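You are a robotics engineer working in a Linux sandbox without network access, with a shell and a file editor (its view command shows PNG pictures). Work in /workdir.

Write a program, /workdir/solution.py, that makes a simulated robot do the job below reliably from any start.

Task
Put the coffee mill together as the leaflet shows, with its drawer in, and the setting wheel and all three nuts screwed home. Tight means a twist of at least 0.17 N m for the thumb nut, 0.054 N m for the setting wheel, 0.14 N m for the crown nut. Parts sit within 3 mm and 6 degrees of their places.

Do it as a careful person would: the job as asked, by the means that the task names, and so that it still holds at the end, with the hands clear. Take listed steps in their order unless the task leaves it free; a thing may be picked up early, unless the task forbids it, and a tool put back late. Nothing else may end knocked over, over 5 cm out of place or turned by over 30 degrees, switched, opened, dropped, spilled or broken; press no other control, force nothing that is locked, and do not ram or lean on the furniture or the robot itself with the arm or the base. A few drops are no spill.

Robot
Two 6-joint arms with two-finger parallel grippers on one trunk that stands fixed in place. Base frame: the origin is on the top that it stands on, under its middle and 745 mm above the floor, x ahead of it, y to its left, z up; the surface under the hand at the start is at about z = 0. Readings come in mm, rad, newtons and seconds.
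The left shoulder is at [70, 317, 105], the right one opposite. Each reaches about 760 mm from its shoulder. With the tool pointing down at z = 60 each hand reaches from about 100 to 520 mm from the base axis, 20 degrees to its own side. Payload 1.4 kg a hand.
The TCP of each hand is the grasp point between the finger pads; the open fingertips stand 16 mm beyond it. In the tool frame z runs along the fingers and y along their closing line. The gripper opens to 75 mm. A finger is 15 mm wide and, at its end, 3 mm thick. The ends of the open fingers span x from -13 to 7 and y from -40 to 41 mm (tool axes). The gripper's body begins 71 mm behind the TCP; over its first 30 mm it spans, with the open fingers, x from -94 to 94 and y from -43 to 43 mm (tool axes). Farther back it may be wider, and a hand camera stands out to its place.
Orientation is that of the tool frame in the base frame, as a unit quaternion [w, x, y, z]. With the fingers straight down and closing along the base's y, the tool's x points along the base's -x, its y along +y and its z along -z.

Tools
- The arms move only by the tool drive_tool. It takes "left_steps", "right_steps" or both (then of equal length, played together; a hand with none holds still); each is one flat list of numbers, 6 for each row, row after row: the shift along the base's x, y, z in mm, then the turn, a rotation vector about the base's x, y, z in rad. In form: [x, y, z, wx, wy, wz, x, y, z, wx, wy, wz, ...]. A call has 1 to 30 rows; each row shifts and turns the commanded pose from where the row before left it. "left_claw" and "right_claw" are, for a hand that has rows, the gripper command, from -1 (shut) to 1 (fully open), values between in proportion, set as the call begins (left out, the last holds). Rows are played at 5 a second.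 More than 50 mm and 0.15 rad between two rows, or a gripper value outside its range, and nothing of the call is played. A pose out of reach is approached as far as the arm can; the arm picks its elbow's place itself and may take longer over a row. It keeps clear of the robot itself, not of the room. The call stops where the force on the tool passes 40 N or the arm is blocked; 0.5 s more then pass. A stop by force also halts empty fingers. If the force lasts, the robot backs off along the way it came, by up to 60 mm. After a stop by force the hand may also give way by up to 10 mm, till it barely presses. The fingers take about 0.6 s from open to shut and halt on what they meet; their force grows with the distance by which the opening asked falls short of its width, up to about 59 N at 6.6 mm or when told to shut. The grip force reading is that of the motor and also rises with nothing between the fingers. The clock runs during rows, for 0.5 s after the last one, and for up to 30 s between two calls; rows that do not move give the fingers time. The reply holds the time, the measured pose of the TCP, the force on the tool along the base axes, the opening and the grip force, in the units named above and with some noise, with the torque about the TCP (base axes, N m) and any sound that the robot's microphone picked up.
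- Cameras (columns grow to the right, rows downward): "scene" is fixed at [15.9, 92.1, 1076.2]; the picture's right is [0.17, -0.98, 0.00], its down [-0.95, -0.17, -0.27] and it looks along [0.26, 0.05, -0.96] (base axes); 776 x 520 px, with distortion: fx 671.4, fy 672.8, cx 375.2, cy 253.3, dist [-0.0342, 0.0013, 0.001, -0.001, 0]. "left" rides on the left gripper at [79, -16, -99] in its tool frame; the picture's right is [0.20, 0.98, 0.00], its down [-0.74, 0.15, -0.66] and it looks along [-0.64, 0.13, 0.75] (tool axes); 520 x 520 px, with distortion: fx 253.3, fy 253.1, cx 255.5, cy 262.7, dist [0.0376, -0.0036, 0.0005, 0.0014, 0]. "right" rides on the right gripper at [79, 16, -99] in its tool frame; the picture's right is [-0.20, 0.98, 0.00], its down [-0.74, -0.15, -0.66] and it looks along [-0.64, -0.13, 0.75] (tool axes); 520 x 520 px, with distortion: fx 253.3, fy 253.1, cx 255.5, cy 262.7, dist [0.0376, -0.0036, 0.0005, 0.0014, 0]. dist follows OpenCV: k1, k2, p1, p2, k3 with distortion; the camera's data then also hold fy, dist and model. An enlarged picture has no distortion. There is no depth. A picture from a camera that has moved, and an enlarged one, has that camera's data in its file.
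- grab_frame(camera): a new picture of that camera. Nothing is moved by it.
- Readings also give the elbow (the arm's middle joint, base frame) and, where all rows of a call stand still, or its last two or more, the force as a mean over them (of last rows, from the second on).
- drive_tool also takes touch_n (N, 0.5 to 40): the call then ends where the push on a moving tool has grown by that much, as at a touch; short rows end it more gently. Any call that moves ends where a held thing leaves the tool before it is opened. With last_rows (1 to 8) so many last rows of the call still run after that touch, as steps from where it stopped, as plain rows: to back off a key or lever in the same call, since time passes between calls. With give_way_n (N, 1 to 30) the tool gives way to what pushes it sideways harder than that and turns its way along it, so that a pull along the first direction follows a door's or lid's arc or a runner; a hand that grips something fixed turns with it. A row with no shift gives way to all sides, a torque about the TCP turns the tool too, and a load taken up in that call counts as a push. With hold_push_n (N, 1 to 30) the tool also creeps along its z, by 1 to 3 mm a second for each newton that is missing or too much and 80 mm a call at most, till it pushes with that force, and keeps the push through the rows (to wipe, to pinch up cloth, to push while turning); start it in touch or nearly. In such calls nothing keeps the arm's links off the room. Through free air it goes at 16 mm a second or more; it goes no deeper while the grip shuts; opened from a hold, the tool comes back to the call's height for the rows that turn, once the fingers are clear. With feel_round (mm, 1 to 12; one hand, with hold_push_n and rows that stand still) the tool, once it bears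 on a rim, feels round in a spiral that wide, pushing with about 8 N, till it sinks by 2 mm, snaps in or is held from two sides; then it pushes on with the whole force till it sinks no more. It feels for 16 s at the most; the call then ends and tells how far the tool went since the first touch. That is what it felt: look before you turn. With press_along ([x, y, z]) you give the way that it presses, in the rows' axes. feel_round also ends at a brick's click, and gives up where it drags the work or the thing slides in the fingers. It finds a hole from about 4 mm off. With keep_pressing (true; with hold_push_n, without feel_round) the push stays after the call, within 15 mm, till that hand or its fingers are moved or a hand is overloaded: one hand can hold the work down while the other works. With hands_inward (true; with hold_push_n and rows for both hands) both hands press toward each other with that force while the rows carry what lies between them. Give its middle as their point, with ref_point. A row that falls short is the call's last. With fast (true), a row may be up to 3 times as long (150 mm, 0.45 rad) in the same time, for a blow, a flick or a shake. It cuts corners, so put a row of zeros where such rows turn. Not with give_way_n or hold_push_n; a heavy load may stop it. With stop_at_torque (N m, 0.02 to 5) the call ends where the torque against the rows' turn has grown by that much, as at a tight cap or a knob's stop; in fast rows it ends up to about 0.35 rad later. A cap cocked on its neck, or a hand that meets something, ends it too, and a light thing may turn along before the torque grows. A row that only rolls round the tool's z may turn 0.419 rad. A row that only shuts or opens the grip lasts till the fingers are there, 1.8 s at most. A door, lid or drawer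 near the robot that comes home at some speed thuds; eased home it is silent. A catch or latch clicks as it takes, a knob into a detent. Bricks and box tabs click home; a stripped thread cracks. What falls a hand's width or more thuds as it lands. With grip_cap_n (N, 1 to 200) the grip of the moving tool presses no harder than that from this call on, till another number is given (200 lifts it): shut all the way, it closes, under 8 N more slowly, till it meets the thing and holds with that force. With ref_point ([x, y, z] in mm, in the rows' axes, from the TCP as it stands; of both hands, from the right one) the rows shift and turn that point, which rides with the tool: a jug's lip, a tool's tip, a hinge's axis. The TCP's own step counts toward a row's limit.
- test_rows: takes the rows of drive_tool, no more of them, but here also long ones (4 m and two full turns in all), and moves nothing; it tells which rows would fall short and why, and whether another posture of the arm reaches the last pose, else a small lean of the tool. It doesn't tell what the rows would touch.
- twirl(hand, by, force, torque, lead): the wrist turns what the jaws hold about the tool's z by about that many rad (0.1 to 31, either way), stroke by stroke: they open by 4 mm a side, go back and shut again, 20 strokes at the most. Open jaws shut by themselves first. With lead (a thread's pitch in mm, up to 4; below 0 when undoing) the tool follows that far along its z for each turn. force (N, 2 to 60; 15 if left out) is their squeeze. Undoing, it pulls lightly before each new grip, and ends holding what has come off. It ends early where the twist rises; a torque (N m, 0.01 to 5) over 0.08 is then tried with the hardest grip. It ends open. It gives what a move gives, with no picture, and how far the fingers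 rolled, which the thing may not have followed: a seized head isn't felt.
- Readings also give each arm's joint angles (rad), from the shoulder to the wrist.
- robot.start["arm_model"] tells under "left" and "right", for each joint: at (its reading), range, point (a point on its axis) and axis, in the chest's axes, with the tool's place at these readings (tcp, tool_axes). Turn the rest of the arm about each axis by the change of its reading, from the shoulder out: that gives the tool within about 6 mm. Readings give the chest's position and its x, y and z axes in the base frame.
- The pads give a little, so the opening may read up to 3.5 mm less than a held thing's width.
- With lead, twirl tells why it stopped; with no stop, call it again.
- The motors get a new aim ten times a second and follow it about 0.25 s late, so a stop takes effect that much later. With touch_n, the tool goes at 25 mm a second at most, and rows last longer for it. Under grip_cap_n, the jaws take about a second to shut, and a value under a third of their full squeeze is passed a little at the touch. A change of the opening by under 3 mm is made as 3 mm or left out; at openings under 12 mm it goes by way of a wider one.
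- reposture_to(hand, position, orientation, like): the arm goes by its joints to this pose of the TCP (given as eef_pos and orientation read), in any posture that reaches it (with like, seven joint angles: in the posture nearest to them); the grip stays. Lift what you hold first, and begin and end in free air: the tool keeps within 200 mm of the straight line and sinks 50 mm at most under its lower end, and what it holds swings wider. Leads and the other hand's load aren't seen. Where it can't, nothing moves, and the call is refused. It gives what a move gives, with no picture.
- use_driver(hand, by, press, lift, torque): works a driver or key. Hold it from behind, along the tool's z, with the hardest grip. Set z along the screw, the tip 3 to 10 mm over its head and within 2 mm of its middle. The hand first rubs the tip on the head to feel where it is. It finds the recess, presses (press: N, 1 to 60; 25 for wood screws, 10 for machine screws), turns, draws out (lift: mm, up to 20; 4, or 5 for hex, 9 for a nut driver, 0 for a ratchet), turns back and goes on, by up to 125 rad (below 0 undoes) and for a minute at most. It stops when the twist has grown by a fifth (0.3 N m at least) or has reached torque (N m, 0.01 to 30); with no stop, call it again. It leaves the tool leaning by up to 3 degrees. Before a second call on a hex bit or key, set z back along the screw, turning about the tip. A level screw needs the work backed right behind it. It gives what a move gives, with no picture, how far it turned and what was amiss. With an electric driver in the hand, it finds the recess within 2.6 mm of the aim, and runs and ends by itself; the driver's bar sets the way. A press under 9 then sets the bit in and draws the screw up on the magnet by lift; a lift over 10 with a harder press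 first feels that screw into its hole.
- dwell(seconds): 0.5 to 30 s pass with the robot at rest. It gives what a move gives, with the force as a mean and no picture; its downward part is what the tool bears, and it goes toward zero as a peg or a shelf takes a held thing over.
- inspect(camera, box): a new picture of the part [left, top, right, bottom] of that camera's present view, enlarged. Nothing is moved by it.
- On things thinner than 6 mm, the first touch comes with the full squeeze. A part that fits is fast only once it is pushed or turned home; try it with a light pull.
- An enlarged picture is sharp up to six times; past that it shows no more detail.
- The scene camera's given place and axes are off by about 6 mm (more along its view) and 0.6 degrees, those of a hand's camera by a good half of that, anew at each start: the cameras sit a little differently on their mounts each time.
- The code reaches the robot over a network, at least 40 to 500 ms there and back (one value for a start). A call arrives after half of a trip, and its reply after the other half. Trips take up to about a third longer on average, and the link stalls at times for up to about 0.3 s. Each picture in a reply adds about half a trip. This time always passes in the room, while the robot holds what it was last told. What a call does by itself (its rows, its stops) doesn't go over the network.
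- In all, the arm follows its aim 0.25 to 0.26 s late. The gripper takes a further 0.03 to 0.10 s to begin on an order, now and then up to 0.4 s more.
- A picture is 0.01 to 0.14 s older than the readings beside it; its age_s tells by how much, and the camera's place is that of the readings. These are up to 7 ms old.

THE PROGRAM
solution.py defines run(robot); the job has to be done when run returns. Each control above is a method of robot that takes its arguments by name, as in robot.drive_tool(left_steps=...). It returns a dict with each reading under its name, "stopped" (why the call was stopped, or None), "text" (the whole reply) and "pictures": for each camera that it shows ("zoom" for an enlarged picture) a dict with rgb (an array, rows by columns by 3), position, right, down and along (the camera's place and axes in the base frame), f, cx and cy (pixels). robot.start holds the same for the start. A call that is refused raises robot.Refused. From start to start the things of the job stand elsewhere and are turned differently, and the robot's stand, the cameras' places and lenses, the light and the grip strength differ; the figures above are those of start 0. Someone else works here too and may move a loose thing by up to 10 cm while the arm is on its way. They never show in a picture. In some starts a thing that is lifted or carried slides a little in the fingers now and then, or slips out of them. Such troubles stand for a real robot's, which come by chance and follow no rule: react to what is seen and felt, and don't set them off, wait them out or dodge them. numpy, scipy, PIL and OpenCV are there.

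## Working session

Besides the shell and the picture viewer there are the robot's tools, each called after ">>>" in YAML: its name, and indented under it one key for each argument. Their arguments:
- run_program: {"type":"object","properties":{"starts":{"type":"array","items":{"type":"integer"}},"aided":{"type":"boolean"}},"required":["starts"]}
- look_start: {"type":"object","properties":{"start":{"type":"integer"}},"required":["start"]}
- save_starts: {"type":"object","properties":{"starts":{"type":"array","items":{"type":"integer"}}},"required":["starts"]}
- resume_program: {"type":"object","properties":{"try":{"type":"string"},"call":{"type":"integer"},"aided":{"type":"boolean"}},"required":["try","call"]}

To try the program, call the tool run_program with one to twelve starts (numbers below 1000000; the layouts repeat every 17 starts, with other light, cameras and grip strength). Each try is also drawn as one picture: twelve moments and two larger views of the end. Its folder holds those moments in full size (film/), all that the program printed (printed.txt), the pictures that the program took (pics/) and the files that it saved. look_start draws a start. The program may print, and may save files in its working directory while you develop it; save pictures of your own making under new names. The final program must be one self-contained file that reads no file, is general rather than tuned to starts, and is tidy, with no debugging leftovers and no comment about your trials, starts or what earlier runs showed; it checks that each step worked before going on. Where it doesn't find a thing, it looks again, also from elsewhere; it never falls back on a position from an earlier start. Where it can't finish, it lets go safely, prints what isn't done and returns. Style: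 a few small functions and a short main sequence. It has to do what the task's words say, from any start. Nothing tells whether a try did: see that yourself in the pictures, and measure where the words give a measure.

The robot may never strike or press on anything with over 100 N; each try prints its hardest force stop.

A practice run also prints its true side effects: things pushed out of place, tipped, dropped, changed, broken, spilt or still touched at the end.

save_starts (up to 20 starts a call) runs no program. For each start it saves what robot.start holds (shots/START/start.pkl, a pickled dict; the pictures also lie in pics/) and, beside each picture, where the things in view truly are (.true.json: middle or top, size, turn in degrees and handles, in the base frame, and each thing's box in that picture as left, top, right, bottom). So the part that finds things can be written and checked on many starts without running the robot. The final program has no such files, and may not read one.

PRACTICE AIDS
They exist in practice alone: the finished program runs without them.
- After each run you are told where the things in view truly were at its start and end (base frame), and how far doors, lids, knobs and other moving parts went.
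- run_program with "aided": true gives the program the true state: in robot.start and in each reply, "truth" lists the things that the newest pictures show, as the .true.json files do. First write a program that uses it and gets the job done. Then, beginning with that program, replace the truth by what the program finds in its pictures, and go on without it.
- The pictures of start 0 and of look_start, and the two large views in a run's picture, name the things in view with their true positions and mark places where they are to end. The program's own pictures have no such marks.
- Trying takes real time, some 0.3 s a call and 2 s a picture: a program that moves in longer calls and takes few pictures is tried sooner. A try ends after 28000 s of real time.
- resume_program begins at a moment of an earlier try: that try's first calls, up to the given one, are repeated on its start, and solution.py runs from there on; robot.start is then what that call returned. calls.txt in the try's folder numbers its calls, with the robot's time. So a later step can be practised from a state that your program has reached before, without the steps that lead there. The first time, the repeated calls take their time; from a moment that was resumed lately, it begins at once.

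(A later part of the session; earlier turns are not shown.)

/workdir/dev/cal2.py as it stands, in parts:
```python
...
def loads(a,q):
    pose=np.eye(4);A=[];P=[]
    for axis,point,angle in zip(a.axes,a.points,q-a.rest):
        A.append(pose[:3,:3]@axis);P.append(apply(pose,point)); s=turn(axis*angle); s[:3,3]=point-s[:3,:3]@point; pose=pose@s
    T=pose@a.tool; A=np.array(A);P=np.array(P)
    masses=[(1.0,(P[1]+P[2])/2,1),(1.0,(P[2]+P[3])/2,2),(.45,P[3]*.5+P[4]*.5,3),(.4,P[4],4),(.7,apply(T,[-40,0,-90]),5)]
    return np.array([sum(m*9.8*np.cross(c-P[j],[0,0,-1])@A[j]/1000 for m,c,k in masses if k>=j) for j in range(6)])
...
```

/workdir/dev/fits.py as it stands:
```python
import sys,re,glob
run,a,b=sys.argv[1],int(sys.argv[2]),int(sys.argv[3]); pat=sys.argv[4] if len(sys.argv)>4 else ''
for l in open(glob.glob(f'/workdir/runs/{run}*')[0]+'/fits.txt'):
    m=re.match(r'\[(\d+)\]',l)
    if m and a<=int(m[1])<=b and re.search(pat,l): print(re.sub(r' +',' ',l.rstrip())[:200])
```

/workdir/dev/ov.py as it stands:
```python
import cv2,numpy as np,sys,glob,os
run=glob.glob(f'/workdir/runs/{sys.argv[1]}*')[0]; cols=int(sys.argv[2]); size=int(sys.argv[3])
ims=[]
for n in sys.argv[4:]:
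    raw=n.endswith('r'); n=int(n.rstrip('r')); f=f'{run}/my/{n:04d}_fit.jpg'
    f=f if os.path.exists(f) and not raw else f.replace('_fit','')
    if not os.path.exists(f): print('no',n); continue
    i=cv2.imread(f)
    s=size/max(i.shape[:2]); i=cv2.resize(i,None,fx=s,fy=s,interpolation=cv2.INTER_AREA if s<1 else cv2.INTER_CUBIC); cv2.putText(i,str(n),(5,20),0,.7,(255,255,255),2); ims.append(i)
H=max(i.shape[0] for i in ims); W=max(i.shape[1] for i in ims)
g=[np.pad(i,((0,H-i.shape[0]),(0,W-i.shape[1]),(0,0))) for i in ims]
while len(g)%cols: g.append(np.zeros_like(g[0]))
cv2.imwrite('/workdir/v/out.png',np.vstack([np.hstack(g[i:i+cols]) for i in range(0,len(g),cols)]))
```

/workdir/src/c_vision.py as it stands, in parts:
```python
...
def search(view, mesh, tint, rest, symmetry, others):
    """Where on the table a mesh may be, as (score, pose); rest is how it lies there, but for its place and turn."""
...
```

```bash
cd /workdir; awk -F'[[ ]' '$2>=300 && $2<=360' runs/048_start125/out.txt | cut -c1-200; python dev/fits.py 048_start125 318 352 | grep " ring" | cut -c1-150 | awk '{k=$1; if(!(k in s)||$6>b[k]){b[k]=$6;s[k]=$0}} END{for(k in s)print s[k]}' | sort; python dev/ov.py 048_start125 4 400 319r 320 323 330r 331 336r 342r 348r
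```

```text
[303 t=470]    >> drive_tool None heard: thud
[305 t=470]   found box [304] (239.1,92.5,0.4 yaw -90.3 tilt 0.0) [4, 1, 0] 1
[305 t=470] == burr ring cpu 84
[305 t=470] TROUBLE the burr ring has slipped ['attach', 'fetch', 'check_hold', 'held'] [([275.0, 417.0, 18.0], -61.0, 0, [8.0, 28.0])]
[310 t=482]   found box [309] (239.0,92.4,0.2 yaw -90.2 tilt 0.0) [3, 1, 0] 1
[317 t=495]   sits False [ 0.   0.   0.   0.   0.  -0.5] [([-325.8, 33.8, 8.0], 30.0, 0)]
[323 t=499]   found burr ring [319] (421.8,-181.0,5.7 yaw 1.6 tilt 10.7) [147, -598, -2] 0 WRONG
[323 t=499] == burr ring cpu 96
[323 t=499] TROUBLE there is no room to put down the burr ring ['attach', 'fetch', 'put_aside'] [([275.0, 417.0, 18.0], -61.0, 0, [8.0, 28.0])]
[328 t=506]   found box [327] (239.0,92.4,0.5 yaw -90.2 tilt 0.0) [4, 1, 1] 1
[334 t=520]   NOT found burr ring [330]
[340 t=527]   NOT found burr ring [336]
[346 t=535]   NOT found burr ring [342]
[351 t=554]   found burr ring [350] (285.1,420.2,8.4 yaw -2.2 tilt 0.0) [10, 3, 0] 0
[351 t=554] == burr ring cpu 116
[359 t=566]   took left 51.0 r 237 spin 33 hold [-0. -0.  1. -0.  0. -0.]
[320] fit locate [320] ring 0.48/124 (424.5,-170.1,7.8 yaw 13.5 tilt 13.2)[-2.2 3.5 2.2 1.7 0.5 -1.6]
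[321] fit locate [321] ring 0.65/81 (421.8,-181.0,5.7 yaw 1.6 tilt 10.7)[ 1.1 -2.8 -0.7 -2.7 2.6 0.5]
[322] fit locate [322] ring 0.36/152 (274.3,-40.5,0.6 yaw -0.2 tilt 2.0)[ 4.4 -6.7 -7.4 1.4 1.5 -0.2]
[323] fit locate [323] ring 0.32/304 (340.1,-46.2,12.4 yaw 15.1 tilt 13.6)[-0.6 1.3 1.7 -0.3 -0.9 2. ]
[331] fit locate [331] ring 0.44/311 (555.3,-69.7,8.6 yaw 15.2 tilt 12.4)[-3.4 -2.4 2.6 -0.6 -0.3 -0.8]
[332] fit locate [332] ring 0.47/153 (571.7,-42.1,0.8 yaw 12.5 tilt 11.8)[ 2.1 1.8 -2.9 0.9 3.3 0.2]
[333] fit locate [333] ring 0.20/365 (320.3,-152.2,-2.4 yaw 7.2 tilt 2.2)[ 1.6 2.3 -10.4 1.3 1.7 -1.1]
[334] fit locate [334] ring 0.12/448 (446.9,-38.0,4.7 yaw -2.5 tilt 8.3)[ 0.4 2.7 -3.5 2.8 5.1 -3.1]
[337] fit locate [337] ring 0.26/225 (570.4,-444.1,16.3 yaw 3.3 tilt 0.0)[ 0.1 0. 0.3 0. -0. 2.5]
[338] fit locate [338] ring 0.32/219 (557.1,-475.5,8.6 yaw 13.4 tilt 13.7)[-1.3 -0.9 -1.1 3.9 0.8 0.6]
[339] fit locate [339] ring 0.26/215 (590.6,-451.9,10.0 yaw 2.9 tilt 0.9)[ 3. -4.2 -4.1 0.9 -0.1 3.2]
[340] fit locate [340] ring 0.37/386 (422.2,-182.3,6.8 yaw -2.3 tilt 0.0)[ 1.2 -0.7 -1.2 0. 0. -1.3]
[343] fit locate [343] ring 0.39/398 (423.5,-193.1,7.9 yaw 8.0 tilt 0.0)[-0.2 -0.2 -0.1 0. 0. 0.9]
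[344] fit locate [344] ring 0.40/289 (559.3,-48.2,0.9 yaw 12.6 tilt 13.0)[ 5.3 4.6 -4.6 0.3 -2.7 -0.8]
[345] fit locate [345] ring 0.31/216 (369.2,-31.9,11.4 yaw 7.4 tilt 2.6)[-0.9 4.8 -2.1 2.6 -0.4 -1.8]
[346] fit locate [346] ring 0.34/245 (443.6,-133.3,5.6 yaw 0.6 tilt 13.7)[-1.3 -1.7 1.8 1.4 -0.6 -2.3]
[351] fit locate [351] ring 0.83/344 (284.9,419.9,9.9 yaw -1.3 tilt 1.0)[-0.6 -0.2 1.9 0.6 -0.7 -1.3]
no 348
```

View /workdir/v/out.png

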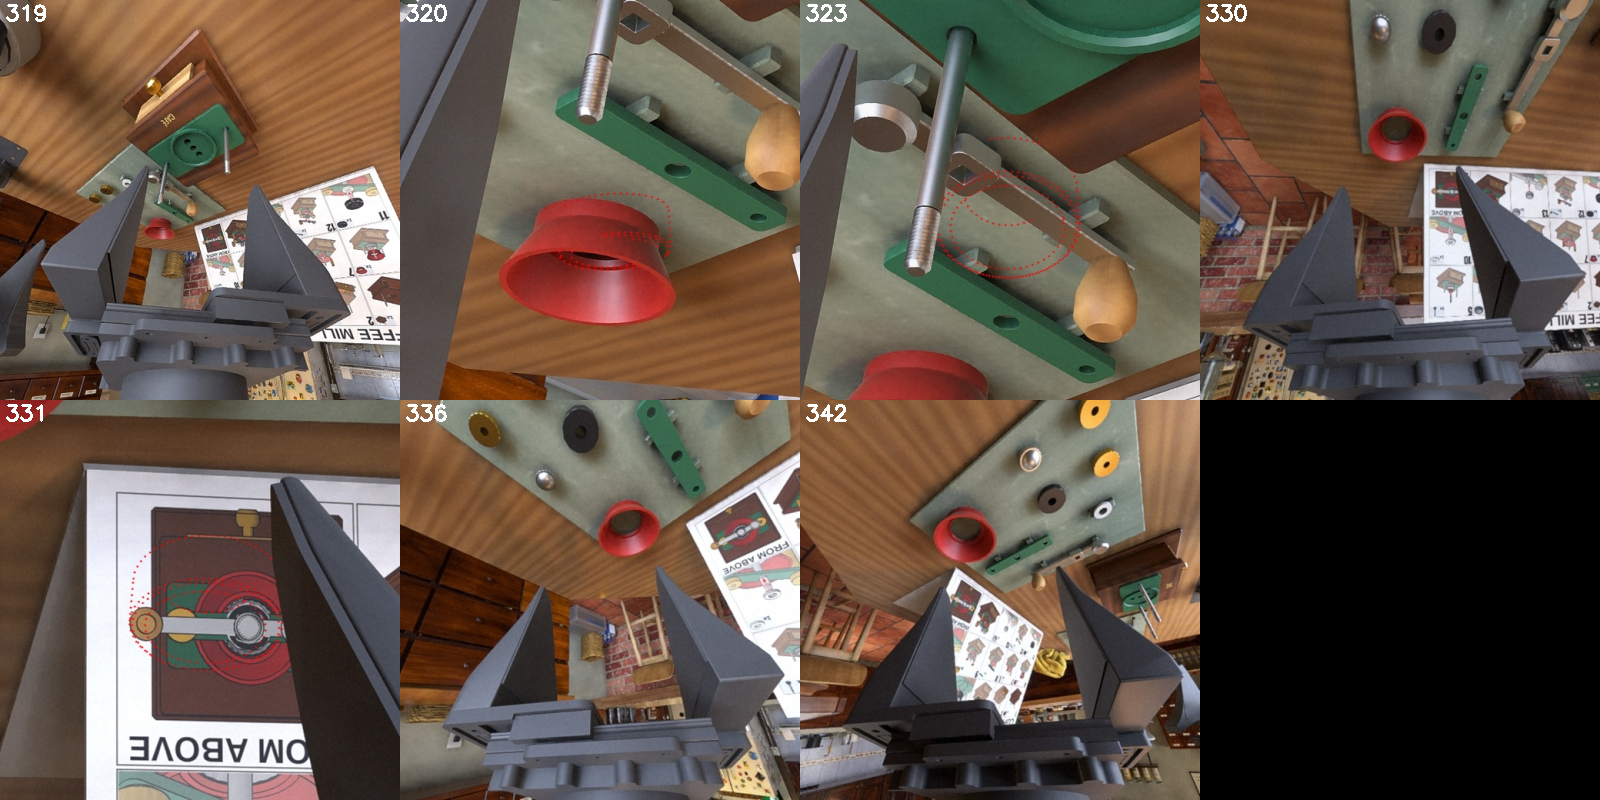

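```bash
cd /workdir; python dev/fits.py 048_start120 222 250 | cut -c1-170; python dev/fits.py 048_start120 1188 1240 | grep -v locate | cut -c1-170; python dev/ov.py 048_start120 4 400 239 240 272 283 1192 1205 1216 1230
```

```text
[222] fit fit_mill [221, 222] drawer 0.83/357 [-1.8 1.6 0.6 0.3 -0.2 -0.4] box 0.81/1200 [-0.9 -1.1 0.6 -0. -0.2 -0.4] [0. 0. 0.] [-0. 0. -0.3]
[222] saved drawer call 222
[225] fit locate [225] - 0.82/315 (353.2,-87.4,0.9 yaw -119.7 tilt 0.3)[-0.6 -0.3 0.5 -0.3 0.3 -0.1]
[225] fit locate [225] - 0.81/317 (353.3,-87.1,0.8 yaw -119.6 tilt 0.0)[-0.4 0.5 0.8 -0. 0. 0.2]
[228] fit locate [228] - 0.80/436 (353.5,-87.6,1.1 yaw -119.7 tilt 0.3)[ 0.4 -0.2 0.2 -0.3 -0. -0.2]
[228] fit locate [228] - 0.80/432 (353.5,-87.3,1.0 yaw -119.6 tilt 0.1)[-0.5 0.5 1. -0.1 -0. 0.2]
[239] fit locate [239] - 0.23/447 (220.1,-115.7,-0.7 yaw 109.1 tilt 0.5)[-1.6 -1.2 -0.7 -0.2 0.5 -0.3]
[239] fit locate [239] - 0.23/449 (220.6,-115.5,-0.0 yaw 109.4 tilt 0.0)[ 0.2 -0.1 -0. 0. 0. 0.3]
[240] fit locate [240] - 0.27/527 (211.7,-136.3,-0.7 yaw 107.2 tilt 2.0)[-1.9 0.1 -0.7 1.2 1.6 -2.2]
[240] fit locate [240] - 0.24/504 (211.7,-137.5,-0.4 yaw 107.9 tilt 0.0)[-0.4 -1.5 -0.4 0. 0. 0.7]
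[247] fit locate [247] - 0.74/837 (260.3,-75.2,-0.0 yaw 165.9 tilt 0.3)[-0.2 0.5 -0. 0.2 0.1 1.2]
[247] fit locate [247] - 0.53/867 (276.1,-69.5,-10.3 yaw -103.5 tilt 2.1)[ 1.5 7.9 -10.3 1.8 1. 1.7]
[247] fit locate [247] - 0.61/927 (259.9,-75.8,0.4 yaw -14.0 tilt 0.3)[-0.1 0.1 0.4 0. 0.3 1.2]
[247] fit locate [247] - 0.53/827 (260.1,-66.4,-9.0 yaw 75.8 tilt 1.3)[ 3.4 6.3 -9. 1.3 -0. 1.1]
[247] fit locate [247] - 0.76/836 (260.3,-75.4,0.1 yaw 165.9 tilt 0.1)[ 0. -0.2 0.1 0.1 0. -0.1]
[250] fit locate [250] seat 0.80/715 (294.7,136.1,14.9 yaw 175.4 tilt 0.2)[-3.5 1.8 6.9 -0.1 0.2 -2.2]
[250] fit locate [250] seat 0.37/693 (300.1,133.5,8.3 yaw -88.5 tilt 2.5)[-0.8 -0. 0.3 -0.9 2.3 -0.1]
[250] fit locate [250] seat 0.79/714 (294.7,136.1,14.9 yaw 175.4 tilt 0.1)[ 0.7 -0.4 -1.1 -0. 0. 0. ]
[1188] fit follow_crank [1188] crank 0.84/177 (234.2,-85.0,141.8 yaw 100.4 tilt 0.1)[-1.2 0.8 2.1 -0.1 0. 0.3]
[1188] saved crown_nut call 1188
[1191] fit follow_crank [1191] crank 0.74/199 (233.6,-86.8,143.3 yaw 100.1 tilt 0.2)[-0.7 0.1 1.1 -0.2 -0.1 -0.7]
[1192] fit drawer_gap [1192] drawer 0.69/45 [-1.1 -1.2 0.1 0. 0. -0.8] - 0.76/1085 [-0.3 -0.5 0.7 -0.4 0.1 0.1]
[1194] fit follow_crank [1194] crank 0.00/0 (233.3,-88.7,141.9 yaw 99.7 tilt 0.0)[ 0. 0. 0. -0. 0. 0.]
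[1194] fit follow_crank [1194] crank 0.39/185 (231.4,-91.0,141.5 yaw 46.4 tilt 0.3)[-0.7 -0.2 -0.4 0.2 0.2 -1.4]
[1199] fit follow_crank [1199] crank 0.00/0 (234.2,-88.0,142.9 yaw 99.8 tilt 0.0)[0. 0. 0. 0. 0. 0.]
[1199] fit follow_crank [1199] crank 0.65/46 (234.3,-84.6,141.8 yaw 1.9 tilt 0.2)[-0. 0.9 -1.1 -0.1 -0.2 -5.9]
[1204] fit follow_crank [1204] crank 0.30/196 (231.9,-84.9,142.8 yaw 6.2 tilt 0.1)[ 0.6 1.5 -0.4 -0.1 -0. 4.3]
[1204] fit follow_crank [1204] crank 0.74/150 (232.2,-86.7,143.6 yaw 98.9 tilt 0.2)[ 0.9 0.8 0.4 -0.2 0. 1. ]
[1205] fit drawer_gap [1205] drawer 0.44/44 [-0.3 -0.2 0. 0. 0. -0.4] - 0.72/927 [ 0.6 -0.5 0.7 -0.3 -0.3 0.1]
[1207] fit follow_crank [1207] crank 0.00/0 (233.6,-88.7,142.1 yaw 99.1 tilt 0.0)[0. 0. 0. 0. 0. 0.]
[1207] fit follow_crank [1207] crank 0.43/135 (234.0,-90.3,142.5 yaw 59.0 tilt 0.3)[-0.2 0.6 0.3 -0.2 -0.2 -0.1]
[1209] fit follow_crank [1209] crank 0.00/0 (234.1,-87.9,143.0 yaw 98.8 tilt 0.0)[0. 0. 0. 0. 0. 0.]
[1209] fit follow_crank [1209] crank 0.58/66 (235.6,-85.4,142.7 yaw -1.6 tilt 0.0)[ 0. 0.2 -0.3 -0. 0. -0.4]
[1215] fit follow_crank [1215] crank 0.32/199 (233.7,-85.7,142.8 yaw 5.0 tilt 0.0)[-0.6 -0.1 0.1 -0. 0. 6.5]
[1215] fit follow_crank [1215] crank 0.76/155 (232.2,-86.9,143.5 yaw 99.5 tilt 0.4)[ 1.1 0.9 0.8 -0.2 0.3 1. ]
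[1216] fit drawer_gap [1216] drawer 0.54/69 [ 0.2 0. 0. 0. -0. 0.1] - 0.75/950 [ 0.2 -0.3 1.3 -0.4 -0.2 0. ]
[1218] fit follow_crank [1218] crank 0.00/0 (233.2,-88.7,142.0 yaw 99.5 tilt 0.0)[0. 0. 0. 0. 0. 0.]
[1218] fit follow_crank [1218] crank 0.43/145 (234.6,-88.3,142.5 yaw 56.0 tilt 0.4)[ 0.8 0.8 0.5 -0.1 -0.4 0.6]
[1220] fit follow_crank [1220] crank 0.00/0 (234.1,-87.8,143.2 yaw 99.4 tilt 0.0)[0. 0. 0. 0. 0. 0.]
[1220] fit follow_crank [1220] crank 0.67/50 (236.6,-84.3,142.1 yaw 1.6 tilt 0.3)[-0. 1.1 -1.1 -0.1 -0.2 -5.8]
[1229] fit follow_crank [1229] crank 0.31/203 (234.1,-86.6,142.5 yaw 6.8 tilt 0.1)[ 0.8 1. -1. -0. 0.1 5.2]
[1229] fit follow_crank [1229] crank 0.77/152 (234.3,-86.5,143.5 yaw 100.5 tilt 0.2)[-1.2 -1. 0. -0.2 0.1 -1.1]
[1230] fit drawer_gap [1230] drawer 0.63/71 [ 0.3 0.1 0. -0. -0. 0.4] - 0.74/932 [-0.5 -0.4 1.6 -0.5 0.4 -0.1]
[1232] fit follow_crank [1232] crank 0.19/4 (233.5,-89.2,142.4 yaw 98.6 tilt 0.1)[-0.2 -0.3 0.4 -0. -0. -1.8]
[1232] fit follow_crank [1232] crank 0.43/198 (235.4,-88.1,142.2 yaw 57.2 tilt 0.1)[ 1.3 -0.4 0.2 0.1 0.1 0.8]
[1236] fit follow_crank [1236] crank 0.00/0 (233.7,-88.4,143.5 yaw 100.4 tilt 0.0)[0. 0. 0. 0. 0. 0.]
[1236] fit follow_crank [1236] crank 0.34/119 (233.4,-91.2,143.5 yaw 27.0 tilt 0.1)[-0.4 0.2 0.1 0.1 -0. -1.4]
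```

View /workdir/v/out.png

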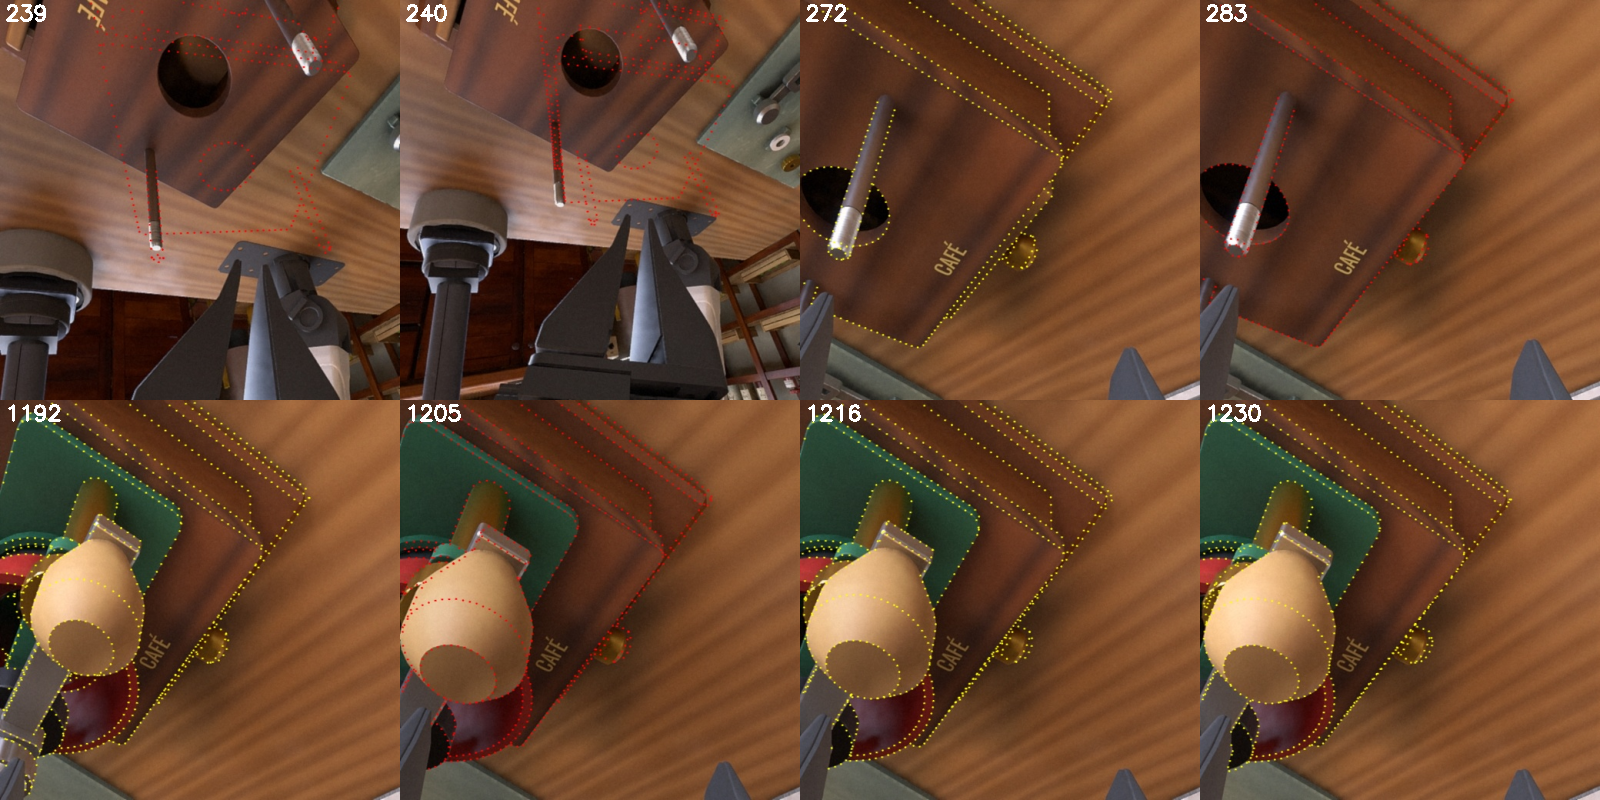

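```bash
cd /workdir; cat dev/calls.py; python dev/calls.py 048_start120 226 240 | cut -c1-220; python dev/calls.py 048_start120 256 268 | cut -c1-220; python dev/calls.py 048_start120 130 160 | grep -v inspect | cut -c1-220
```

```text
import sys,json,glob,numpy as np
run,a,b=sys.argv[1],int(sys.argv[2]),int(sys.argv[3])
for l in open(glob.glob(f'/workdir/runs/{run}*')[0]+'/log.jsonl'):
    l=json.loads(l)
    if a<=l['n']<=b and 'time' in l['r']:
        r=l['r']; k=l['args']; hs=[h for h in ('left','right') if h+'_steps' in k or k.get('hand')==h] or ['left']
        for h in hs:
            rows=np.array(k.get(h+'_steps',[0]*6)).reshape(-1,6); s=rows.sum(0)
            print(l['n'],f"t{r['time']:.0f}",h[0],len(rows),s[:3].round(1),np.degrees(s[3:]).round(0),{x:round(y,2) for x,y in k.items() if 'steps' not in x and not isinstance(y,(list,str))} or '','p',r[h+'_eef_pos'],'F',r[h+'_force'],'T',r[h+'_wrist_torque'],'w',r[h+'_grip_width'],r[h+'_grip_force'],(r['stopped'] or '')[:40])
226 t394 l 3 [  1.3   1.2 -16.4] [ 0.  1. -0.]  p [353.7, -71.7, 149.7] F [-4.3, 3.6, -3.0] T [-0.04, -0.03, 0.05] w 11.7 0.2 
227 t396 l 3 [-0.9  0.4  3.1] [-0. -0. -0.]  p [352.5, -71.3, 151.7] F [-1.6, 1.4, -0.7] T [0.01, 0.0, 0.06] w 11.7 0.0 
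229 t398 l 9 [  1.7  -4.2 -82.1] [2. 2. 0.]  p [353.5, -75.2, 71.2] F [2.1, -2.9, 1.6] T [0.04, 0.0, 0.05] w 11.7 0.1 
230 t399 l 1 [ 0.7 -0.3 -1.6] [ 0. -0. -0.]  p [353.9, -75.0, 68.6] F [2.3, -3.2, 1.1] T [0.01, -0.01, 0.02] w 11.7 0.2 
231 t405 l 1 [0. 0. 0.] [0. 0. 0.] {'left_claw': 0.01} p [353.0, -74.8, 69.0] F [-0.3, -0.1, -2.2] T [0.0, -0.02, -0.02] w 28.1 0.0 
232 t411 l 24 [-116.3   -6.1    0.9] [  -4.    2. -130.]  p [247.3, -90.8, 82.6] F [-0.9, 3.0, -0.1] T [0.01, 0.03, 0.02] w 37.5 0.0 
233 t412 l 1 [-7.4  7.5 -8.5] [ 2.  1. -0.]  p [245.6, -89.2, 82.3] F [3.8, -2.1, 5.9] T [0.28, 0.23, 0.03] w 37.4 0.1 
234 t412 l 1 [-6.3  6.6 -8. ] [ 2.  1. -0.]  p [244.8, -88.9, 82.5] F [5.6, -5.6, 8.8] T [0.32, 0.29, -0.07] w 37.2 0.0 
235 t413 l 1 [-5.7  6.4 -7.5] [ 2.  1. -0.]  p [242.5, -87.4, 81.6] F [3.3, -1.6, 10.5] T [0.29, 0.47, -0.03] w 37.2 0.0 
236 t414 l 2 [ 25.2 -27.   35.7] [-9. -4.  0.]  p [245.5, -88.8, 89.2] F [0.6, -0.7, 0.1] T [0.0, 0.01, -0.01] w 37.7 0.2 
237 t415 l 1 [0. 0. 0.] [0. 0. 0.] {'left_claw': -0.73} p [245.0, -87.5, 88.0] F [-1.9, 3.0, -1.6] T [0.0, -0.04, 0.0] w 9.4 0.0 
238 t417 l 5 [ 1.4  0.6 98.7] [-14.  -6.   0.]  p [246.0, -86.1, 179.8] F [-0.1, -2.0, 0.2] T [0.05, -0.02, 0.04] w 9.4 0.0 
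257 t468 r 9 [ -1.7   0.5 -82.9] [ 0.  0. -0.]  p [254.9, -74.0, 74.3] F [1.4, 1.8, 1.3] T [-0.03, 0.0, -0.04] w 12.3 0.2 
258 t469 r 1 [ 1.3  1.7 -4.5] [-1.  0.  0.]  p [254.9, -73.4, 71.0] F [-2.1, -2.1, -0.8] T [0.04, -0.02, 0.01] w 12.3 0.2 
259 t470 r 1 [ 1.3  1.1 -1.3] [-0.  0. -0.]  p [255.1, -73.0, 68.0] F [-0.3, -1.8, -0.3] T [0.01, 0.03, 0.03] w 12.3 0.1 
260 t476 r 1 [0. 0. 0.] [0. 0. 0.] {'right_claw': 0.01} p [256.1, -73.2, 68.2] F [-1.4, -0.6, 0.2] T [0.03, -0.1, -0.04] w 28.1 0.0 
261 t480 r 16 [-28.8 -13.4  -1. ] [ -1.   2. -66.]  p [233.5, -79.4, 73.1] F [2.2, 2.2, 5.2] T [-0.15, -0.06, 0.43] w 29.2 0.0 
262 t481 r 1 [-4.4 -5.1 -4. ] [-1.  1. -2.]  p [231.9, -80.4, 73.1] F [2.1, 1.3, 6.5] T [-0.16, 0.04, 0.44] w 29.2 0.1 
263 t481 r 1 [-3.4 -4.4 -3.8] [-1.  1. -0.]  p [231.5, -80.7, 72.9] F [3.4, 4.3, 9.5] T [-0.41, -0.14, 0.45] w 29.2 0.1 
264 t482 r 1 [-3.1 -4.2 -3.5] [-1.  1. -0.]  p [231.3, -81.2, 72.7] F [3.8, 3.7, 12.2] T [-0.23, -0.26, 0.54] w 29.2 0.1 
265 t483 r 1 [14.9 19.1 16.8] [ 5. -4.  3.]  p [232.4, -80.1, 73.4] F [-1.6, -2.2, -0.9] T [0.32, -0.22, -0.02] w 29.2 0.0 
266 t484 r 1 [0. 0. 0.] [0. 0. 0.] {'right_claw': -0.73} p [232.6, -80.3, 73.3] F [-2.5, -1.4, -0.5] T [0.02, -0.01, -0.02] w 10.2 0.1 
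267 t486 r 5 [  1.6  -0.6 100. ] [ 0. -0. -0.]  p [232.6, -80.1, 173.0] F [-2.3, -3.5, -0.8] T [0.01, -0.01, 0.02] w 10.2 0.1 
131 t274 r 9 [ -1.4   0.2 -85.5] [-5.  7.  0.]  p [402.2, -82.3, 72.4] F [3.5, 1.4, 1.6] T [-0.01, 0.01, -0.02] w 12.0 0.0 
132 t275 r 1 [-0.2 -0.5 -3.6] [-0.  0. -0.]  p [403.0, -82.8, 70.6] F [1.4, -0.1, 1.6] T [0.04, 0.02, 0.02] w 12.0 0.0 
133 t276 r 1 [-1.   0.1 -1.8] [-1.  0. -0.]  p [400.7, -83.4, 69.3] F [-2.2, -2.2, -1.0] T [-0.01, 0.01, -0.04] w 12.0 0.1 
134 t282 r 1 [0. 0. 0.] [0. 0. 0.] {'right_claw': 0.01} p [400.7, -83.2, 69.4] F [-3.0, -2.3, 0.9] T [0.08, -0.03, 0.02] w 28.7 0.0 
135 t284 r 8 [-67.3  12.4  -0.4] [ -1.   2. -53.]  p [355.6, -72.1, 75.6] F [5.8, 0.4, 6.0] T [-0.35, 0.07, 0.33] w 29.5 0.1 
136 t285 r 2 [-15.5   0.5  -3.8] [-0.  3. -1.]  p [347.5, -70.8, 76.3] F [7.1, 0.7, 7.8] T [-0.45, 0.08, 0.21] w 29.8 0.1 
137 t286 r 1 [-9.8 -0.3 -3.9] [-0.  3.  1.]  p [345.8, -70.6, 75.8] F [2.3, -2.1, 7.4] T [-0.33, -0.11, 0.14] w 29.9 0.1 
138 t287 r 1 [-8.6 -0.5 -3.3] [-0.  2.  1.]  p [343.4, -69.8, 76.0] F [5.6, -0.9, 10.6] T [-0.4, -0.15, 0.08] w 30.0 0.0 
139 t288 r 2 [43.8  1.3 18. ] [  2. -11.  -1.]  p [347.0, -70.5, 77.0] F [1.4, 1.4, 1.5] T [-0.22, 0.13, -0.06] w 30.0 0.1 
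140 t289 r 1 [0. 0. 0.] [0. 0. 0.] {'right_claw': -0.73} p [347.4, -71.0, 76.8] F [-0.1, 0.6, 1.3] T [-0.02, -0.05, -0.03] w 9.3 0.1 
141 t291 r 5 [  1.5  -0.6 100.2] [ 2. -2. -0.]  p [345.7, -72.3, 166.7] F [0.9, 0.9, 0.5] T [0.02, -0.01, 0.01] w 9.3 0.1 
143 t293 l 5 [-0.5  0.1 -5.4] [-0.  0. -0.] {'left_claw': 1.0} p [267.0, 422.0, 173.1] F [1.5, 0.8, 1.4] T [-0.01, 0.02, 0.03] w 75.0 0.1 
144 t295 r 5 [ 3.7  0.7 -1.2] [ 2. -1.  8.] {'right_claw': -0.68} p [350.9, -69.7, 170.6] F [2.5, 2.1, 0.5] T [-0.07, 0.01, -0.03] w 12.3 0.1 
146 t296 r 3 [ -1.5  -2.3 -15.3] [-2.  3. -0.]  p [348.5, -69.7, 157.2] F [1.1, 1.7, 1.5] T [-0.05, 0.02, -0.01] w 12.3 0.1 
147 t298 r 3 [ 0.6 -1.6 -1.4] [-0.  0. -0.]  p [349.5, -74.0, 152.7] F [2.0, 1.0, 2.0] T [0.0, 0.0, -0.02] w 12.3 0.0 
148 t299 r 3 [-0.1  1.   1.3] [ 0. -0.  0.]  p [349.6, -72.9, 156.3] F [1.4, 0.7, 0.6] T [-0.02, 0.01, -0.03] w 12.3 0.0 
150 t302 r 9 [ -1.2   1.1 -86.1] [-2.  2. -0.]  p [348.5, -72.6, 77.3] F [-0.2, -0.5, 1.3] T [-0.02, 0.05, -0.01] w 12.3 0.1 
151 t303 r 1 [-0.1  0.8 -7.1] [-1.  1.  0.]  p [347.9, -72.2, 69.3] F [-1.0, -0.3, 0.9] T [-0.03, 0.05, -0.03] w 12.3 0.1 
152 t308 r 1 [0. 0. 0.] [0. 0. 0.] {'right_claw': 0.01} p [348.7, -71.7, 69.6] F [0.9, 1.2, 2.8] T [-0.35, 0.26, 0.01] w 28.5 0.1 
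153 t311 r 8 [-13.9   0.2  -1.8] [-0.  0. -6.]  p [342.5, -73.5, 69.6] F [0.9, -1.8, 3.0] T [0.21, -0.38, 0.08] w 28.5 0.0 
154 t312 r 1 [-5.4  1.3 -1.2] [ 0.  1. -0.]  p [340.9, -73.4, 70.4] F [5.7, 1.5, 7.1] T [-0.58, 0.47, 0.27] w 28.5 0.1 
155 t312 r 1 [-4.3  1.3 -1.6] [ 0.  1. -0.]  p [340.4, -73.6, 70.1] F [4.2, 0.2, 6.8] T [-0.65, 0.31, 0.28] w 28.5 0.0 
156 t313 r 1 [-3.9  1.4 -1.4] [ 0.  1. -0.]  p [340.0, -73.4, 70.0] F [5.1, -1.0, 6.5] T [-0.68, 0.37, 0.3] w 28.5 0.1 
157 t314 r 1 [18.7 -5.8  6.3] [-1. -5.  1.]  p [341.4, -74.0, 70.3] F [-1.2, -1.2, 2.0] T [-0.36, 0.19, 0.03] w 28.5 0.1 
158 t316 r 1 [0. 0. 0.] [0. 0. 0.] {'right_claw': -0.73} p [341.1, -73.3, 70.1] F [-0.6, -1.1, 1.2] T [-0.02, -0.02, 0.08] w 9.3 0.1 
159 t317 r 5 [  1.5  -0.6 100.2] [ 2. -2. -0.]  p [340.9, -74.2, 156.8] F [0.6, 1.7, -0.6] T [0.0, -0.03, 0.01] w 9.3 0.1 
```

```bash
cd /workdir; for s in 120 125; do grep follow_crank runs/048_start$s/fits.txt | awk '{print $1,$6,$9}' | head -90 | tr '\n' ';'; echo; echo; done
```

```text
[1018] 0.82/130 102.9;[1039] 0.89/216 99.0;[1041] 0.81/193 98.9;[1047] 0.80/190 97.1;[1052] 0.83/179 95.3;[1057] 0.79/180 93.4;[1062] 0.78/167 91.9;[1069] 0.85/161 89.1;[1074] 0.86/162 87.5;[1080] 0.82/157 86.3;[1085] 0.80/160 84.8;[1090] 0.77/159 83.8;[1095] 0.76/171 82.5;[1103] 0.77/170 81.6;[1108] 0.76/185 78.0;[1113] 0.77/194 76.1;[1120] 0.38/175 78.6;[1120] 0.73/264 48.6;[1125] 0.27/262 49.5;[1125] 0.70/253 -104.2;[1131] 0.34/261 -104.4;[1131] 0.84/178 116.5;[1138] 0.39/200 115.5;[1138] 0.75/281 -30.0;[1143] 0.29/303 -31.2;[1143] 0.81/249 179.5;[1148] 0.34/281 -179.9;[1148] 0.72/288 31.7;[1153] 0.25/297 30.8;[1153] 0.81/224 -113.7;[1158] 0.28/255 -114.1;[1158] 0.79/142 83.2;[1178] 0.45/168 82.4;[1178] 0.83/173 55.5;[1179] 0.45/208 56.7;[1179] 0.45/208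 56.5;[1180] 0.79/211 54.2;[1182] 0.84/231 54.5;[1187] 0.41/169 52.1;[1187] 0.79/133 100.6;[1188] 0.84/177 100.4;[1191] 0.74/199 100.1;[1194] 0.00/0 99.7;[1194] 0.39/185 46.4;[1199] 0.00/0 99.8;[1199] 0.65/46 1.9;[1204] 0.30/196 6.2;[1204] 0.74/150 98.9;[1207] 0.00/0 99.1;[1207] 0.43/135 59.0;[1209] 0.00/0 98.8;[1209] 0.58/66 -1.6;[1215] 0.32/199 5.0;[1215] 0.76/155 99.5;[1218] 0.00/0 99.5;[1218] 0.43/145 56.0;[1220] 0.00/0 99.4;[1220] 0.67/50 1.6;[1229] 0.31/203 6.8;[1229] 0.77/152 100.5;[1232] 0.19/4 98.6;[1232] 0.43/198 57.2;[1236] 0.00/0 100.4;[1236] 0.34/119 27.0;

[1023] 0.83/148 -89.9;[1040] 0.85/299 -90.8;[1042] 0.87/269 -90.7;[1048] 0.87/270 -94.1;[1053] 0.85/278 -97.2;[1058] 0.86/280 -99.3;[1063] 0.87/277 -102.4;[1070] 0.85/279 -105.6;[1077] 0.86/279 -107.6;[1083] 0.87/281 -109.9;[1088] 0.87/291 -113.0;[1093] 0.87/293 -115.4;[1100] 0.85/294 -117.8;[1108] 0.81/310 -120.3;[1113] 0.81/312 -123.3;[1118] 0.78/319 -127.1;[1123] 0.31/327 -128.0;[1123] 0.79/341 -133.7;[1130] 0.36/353 -132.9;[1130] 0.87/179 65.9;[1136] 0.37/147 65.3;[1136] 0.89/219 -77.3;[1155] 0.43/148 -78.4;[1155] 0.74/103 -113.1;[1156] 0.87/279 -113.4;[1157] 0.87/278 -113.4;[1159] 0.87/306 -113.5;[1164] 0.48/100 -113.1;[1164] 0.82/143 -90.0;[1165] 0.79/266 -91.0;[1167] 0.90/96 -90.8;
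```

```bash
cd /workdir; cat > dev/rel.py <<'EOF'
import sys,json,glob,re
wrap=lambda a:(a+180)%360-180
for d in sorted(glob.glob(f'/workdir/runs/{sys.argv[1]}*')):
    o=open(d+'/out.txt').read(); m=re.search(r'\[(\d+) .*== setting wheel',o)
    if not m: continue
    out={'setting wheel':[],'crown nut':[]}
    for l in open(d+'/log.jsonl'):
        l=json.loads(l); T={t['name']:t for t in l['r'].get('truth') or []}
        if l['n']>int(m[1]) and 'burr spindle' in T:
            for k,v in out.items():
                if k in T and T[k]['centre'][2]>100:
                    y=round(wrap(T[k]['yaw']-T['burr spindle']['yaw']))
                    if not v or abs(wrap(v[-1][1]-y))>1: v.append((l['n'],y))
    print(d[-3:],{k:v[-5:] for k,v in out.items()},re.findall(r'\[(\d+) .*tighten (\w+)',o))
EOF
python dev/rel.py 048; python dev/rel.py 046
```

```text
120 {'setting wheel': [(933, 165), (938, 157), (956, 161), (957, 152), (960, 148)], 'crown nut': [(1145, -167), (1154, -163), (1155, -165), (1163, -163), (1172, -165)]} [('700', 'True'), ('808', 'True'), ('962', 'True'), ('1173', 'True')]
125 {'setting wheel': [(906, -16), (913, -164), (918, 126), (941, 115), (942, 111)], 'crown nut': [(1120, -174), (1126, -169), (1133, -175), (1144, -177), (1148, -179)]} [('686', 'True'), ('792', 'True'), ('945', 'True'), ('1150', 'True')]
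119 {'setting wheel': [(858, -178), (863, 104), (868, 99), (880, 97), (886, 91)], 'crown nut': [(1063, -65), (1075, -74), (1076, -78), (1079, -80), (1080, -82)]} [('604', 'True'), ('745', 'True'), ('894', 'True'), ('1083', 'True')]
121 {'setting wheel': [(863, 139), (864, 141), (868, 131), (869, 124), (872, 126)], 'crown nut': [(1026, -46), (1033, 167), (1038, 18), (1043, -121), (1048, -123)]} [('639', 'True'), ('737', 'True'), ('872', 'True'), ('1087', 'True')]
122 {'setting wheel': [(772, -9), (779, -158), (785, 131), (802, 129), (806, 122)], 'crown nut': [(1007, -33), (1012, -35), (1032, -37), (1036, -39), (1037, -33)]} [('536', 'True'), ('634', 'True'), ('811', 'True'), ('1037', 'True')]
125 {'setting wheel': [(1297, -162), (1304, 117), (1327, 119), (1329, 112), (1330, 107)], 'crown nut': []} [('1017', 'True'), ('1127', 'True'), ('1333', 'True')]
126 {'setting wheel': [(775, -152), (780, 141), (800, 146), (805, 137), (807, 126)], 'crown nut': [(968, 147), (981, 151), (982, 156), (983, 158), (1002, 160)]} [('543', 'True'), ('655', 'True'), ('809', 'True'), ('990', 'True')]
133 {'setting wheel': [(768, -21), (775, -170), (780, 116), (799, 114), (803, 104)], 'crown nut': [(966, 24), (971, -105), (976, 146), (981, 144), (1005, 142)]} [('547', 'True'), ('647', 'True'), ('805', 'True'), ('1008', 'True')]
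```

```bash
cd /workdir; python dev/calls.py 046_start122 1026 1040 | cut -c1-200; python dev/calls.py 048_start120 1158 1176 | cut -c1-200
```

```text
1026 t1548 l 2 [-0.1 -0.  -7.3] [-0.  0. -0.]  p [266.9, 101.5, 164.7] F [-3.8, 2.4, 28.0] T [0.4, 0.37, 0.01] w 21.1 56.7 
1027 t1549 l 1 [-0.1 -0.  -4. ] [-0.  0. -0.]  p [266.9, 101.4, 164.4] F [-4.7, 2.3, 31.1] T [0.47, 0.38, 0.0] w 21.1 57.2 
1028 t1550 l 1 [-0. -0. -2.] [-0.  0. -0.]  p [267.1, 100.9, 164.1] F [-5.0, 3.2, 32.0] T [0.47, 0.45, -0.01] w 21.4 57.2 
1029 t1551 l 3 [-0.4  0.3  0.2] [  0.  -0. -10.]  p [267.1, 101.4, 163.6] F [-5.6, 2.5, 31.4] T [0.61, 0.39, 0.18] w 21.1 56.6 
1030 t1552 l 1 [-0. -0. -2.] [-0.  0. -0.]  p [267.2, 101.3, 163.5] F [-5.4, 3.2, 31.9] T [0.54, 0.36, 0.11] w 21.1 57.6 
1031 t1553 l 1 [-0. -0. -2.] [-0.  0. -0.]  p [267.4, 101.3, 163.4] F [-5.7, 3.1, 33.1] T [0.51, 0.37, 0.11] w 21.1 57.4 
1032 t1554 l 3 [-0.4  0.4  0.2] [  0.  -0. -10.]  p [267.2, 100.9, 163.1] F [-8.5, 2.6, 31.1] T [0.56, 0.29, 0.2] w 21.1 57.5 
1033 t1555 l 1 [-0. -0. -2.] [-0.  0. -0.]  p [267.2, 101.0, 163.1] F [-8.0, 2.8, 32.8] T [0.57, 0.25, 0.14] w 20.9 57.2 
1034 t1556 l 3 [-0.3  0.5  0.1] [  0.  -0. -10.]  p [267.0, 101.1, 162.8] F [-9.8, 5.1, 30.8] T [0.55, 0.22, 0.18] w 20.9 56.7 
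1035 t1557 l 1 [-0. -0. -2.] [-0.  0. -0.]  p [267.0, 101.2, 162.7] F [-9.6, 4.3, 36.1] T [0.71, 0.26, 0.14] w 20.9 56.5 
1036 t1558 l 3 [-0.2  0.5  0.1] [  0.  -0. -10.]  p [266.8, 101.2, 162.5] F [-11.5, 3.7, 34.1] T [0.62, 0.09, 0.23] w 20.6 56.9 
1037 t1560 l 7 [ 1.3 -0.2 67.7] [-0.  0.  5.]  p [269.1, 98.4, 170.4] F [-0.9, 0.8, -4.0] T [-0.07, -0.14, -0.05] w 20.2 56.8 
1038 t1562 l 1 [0. 0. 0.] [0. 0. 0.] {'left_claw': -0.17} p [266.1, 100.9, 171.4] F [-1.0, 2.8, -2.4] T [-0.01, -0.05, 0.0] w 31.2 0.1 
1039 t1562 l 2 [ 0.5  0.  30.1] [ 0. -0.  0.]  p [267.5, 100.8, 203.7] F [-1.8, 0.1, -1.0] T [0.01, -0.08, 0.03] w 31.2 0.0 
1159 t1825 r 1 [0. 0. 0.] [0. 0. 0.] {'right_claw': -1.0} p [232.0, -87.8, 172.0] F [-1.5, -0.1, 0.1] T [-0.04, 0.03, -0.06] w 19.9 51.7 
1160 t1826 r 3 [ -0.2   0.1 -12. ] [-0.  0.  0.]  p [231.3, -87.6, 171.3] F [1.1, -0.1, 7.9] T [-0.28, 0.23, -0.02] w 19.8 52.7 
1161 t1828 r 3 [ -0.2   0.1 -12. ] [0. 0. 0.]  p [231.2, -88.5, 170.7] F [0.7, 0.1, 17.9] T [-0.52, 0.36, 0.01] w 19.7 52.3 
1162 t1829 r 3 [ -0.2   0.1 -12. ] [0. 0. 0.]  p [230.0, -88.4, 169.0] F [0.5, -1.6, 24.6] T [-0.74, 0.6, 0.06] w 19.8 52.4 
1163 t1830 r 2 [-0.1  0.  -7.4] [0. 0. 0.]  p [229.8, -88.5, 166.1] F [-0.1, -2.0, 27.9] T [-0.69, 0.51, 0.05] w 19.8 51.8 
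1164 t1831 r 1 [-0.1  0.  -4.1] [-0.  0.  0.]  p [229.7, -88.5, 166.0] F [1.1, -2.3, 28.3] T [-0.77, 0.56, 0.07] w 19.8 52.3 
1165 t1832 r 1 [-0.1  0.  -3.7] [-0.  0.  0.]  p [229.7, -88.3, 165.8] F [0.0, -2.0, 31.8] T [-0.83, 0.57, 0.06] w 19.8 52.0 
1166 t1832 r 1 [-0.  0. -2.] [-0.  0.  0.]  p [229.6, -88.1, 165.8] F [0.3, -3.2, 33.9] T [-0.87, 0.61, 0.07] w 19.9 51.5 
1167 t1834 r 3 [-0.5 -0.1  0. ] [ -0.   0. -10.]  p [229.0, -87.4, 165.8] F [-0.7, -5.3, 31.7] T [-0.67, 0.56, 0.18] w 19.9 51.3 
1168 t1835 r 1 [-0.  0. -2.] [-0.  0.  0.]  p [228.9, -87.3, 165.7] F [-0.9, -4.6, 32.8] T [-0.77, 0.58, 0.15] w 19.9 51.8 
1169 t1836 r 3 [-0.5 -0.   0. ] [ -0.   0. -10.]  p [228.8, -86.8, 165.5] F [-2.2, -7.6, 31.8] T [-0.45, 0.52, 0.21] w 19.8 51.6 
1170 t1837 r 1 [-0.  0. -2.] [-0.  0.  0.]  p [228.9, -86.7, 165.4] F [-2.5, -7.3, 33.3] T [-0.42, 0.52, 0.14] w 19.8 52.0 
1171 t1838 r 3 [-0.5  0.1  0. ] [ -0.   0. -10.]  p [228.1, -86.6, 165.5] F [-1.1, -9.7, 33.8] T [-0.44, 0.79, 0.23] w 19.7 51.9 
1172 t1839 r 3 [-0.5  0.2  0. ] [ -0.   0. -10.]  p [227.9, -86.5, 165.3] F [-2.9, -8.7, 32.0] T [-0.17, 0.35, 0.21] w 19.7 52.3 
1173 t1841 r 6 [ 1.2 -0.4 57.2] [ 0. -0.  5.]  p [231.1, -85.2, 172.7] F [-1.7, -0.9, 0.5] T [0.12, -0.03, -0.09] w 19.5 51.9 
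1174 t1842 r 1 [0. 0. 0.] [0. 0. 0.] {'right_claw': -0.17} p [230.7, -86.2, 172.0] F [-1.5, -1.0, -1.0] T [0.05, -0.02, -0.03] w 30.5 0.0 
1175 t1843 r 2 [ 0.5 -0.2 30.1] [ 0. -0. -0.]  p [229.9, -86.9, 200.5] F [-1.1, -1.1, -1.4] T [0.02, 0.01, -0.03] w 30.5 0.1 
```

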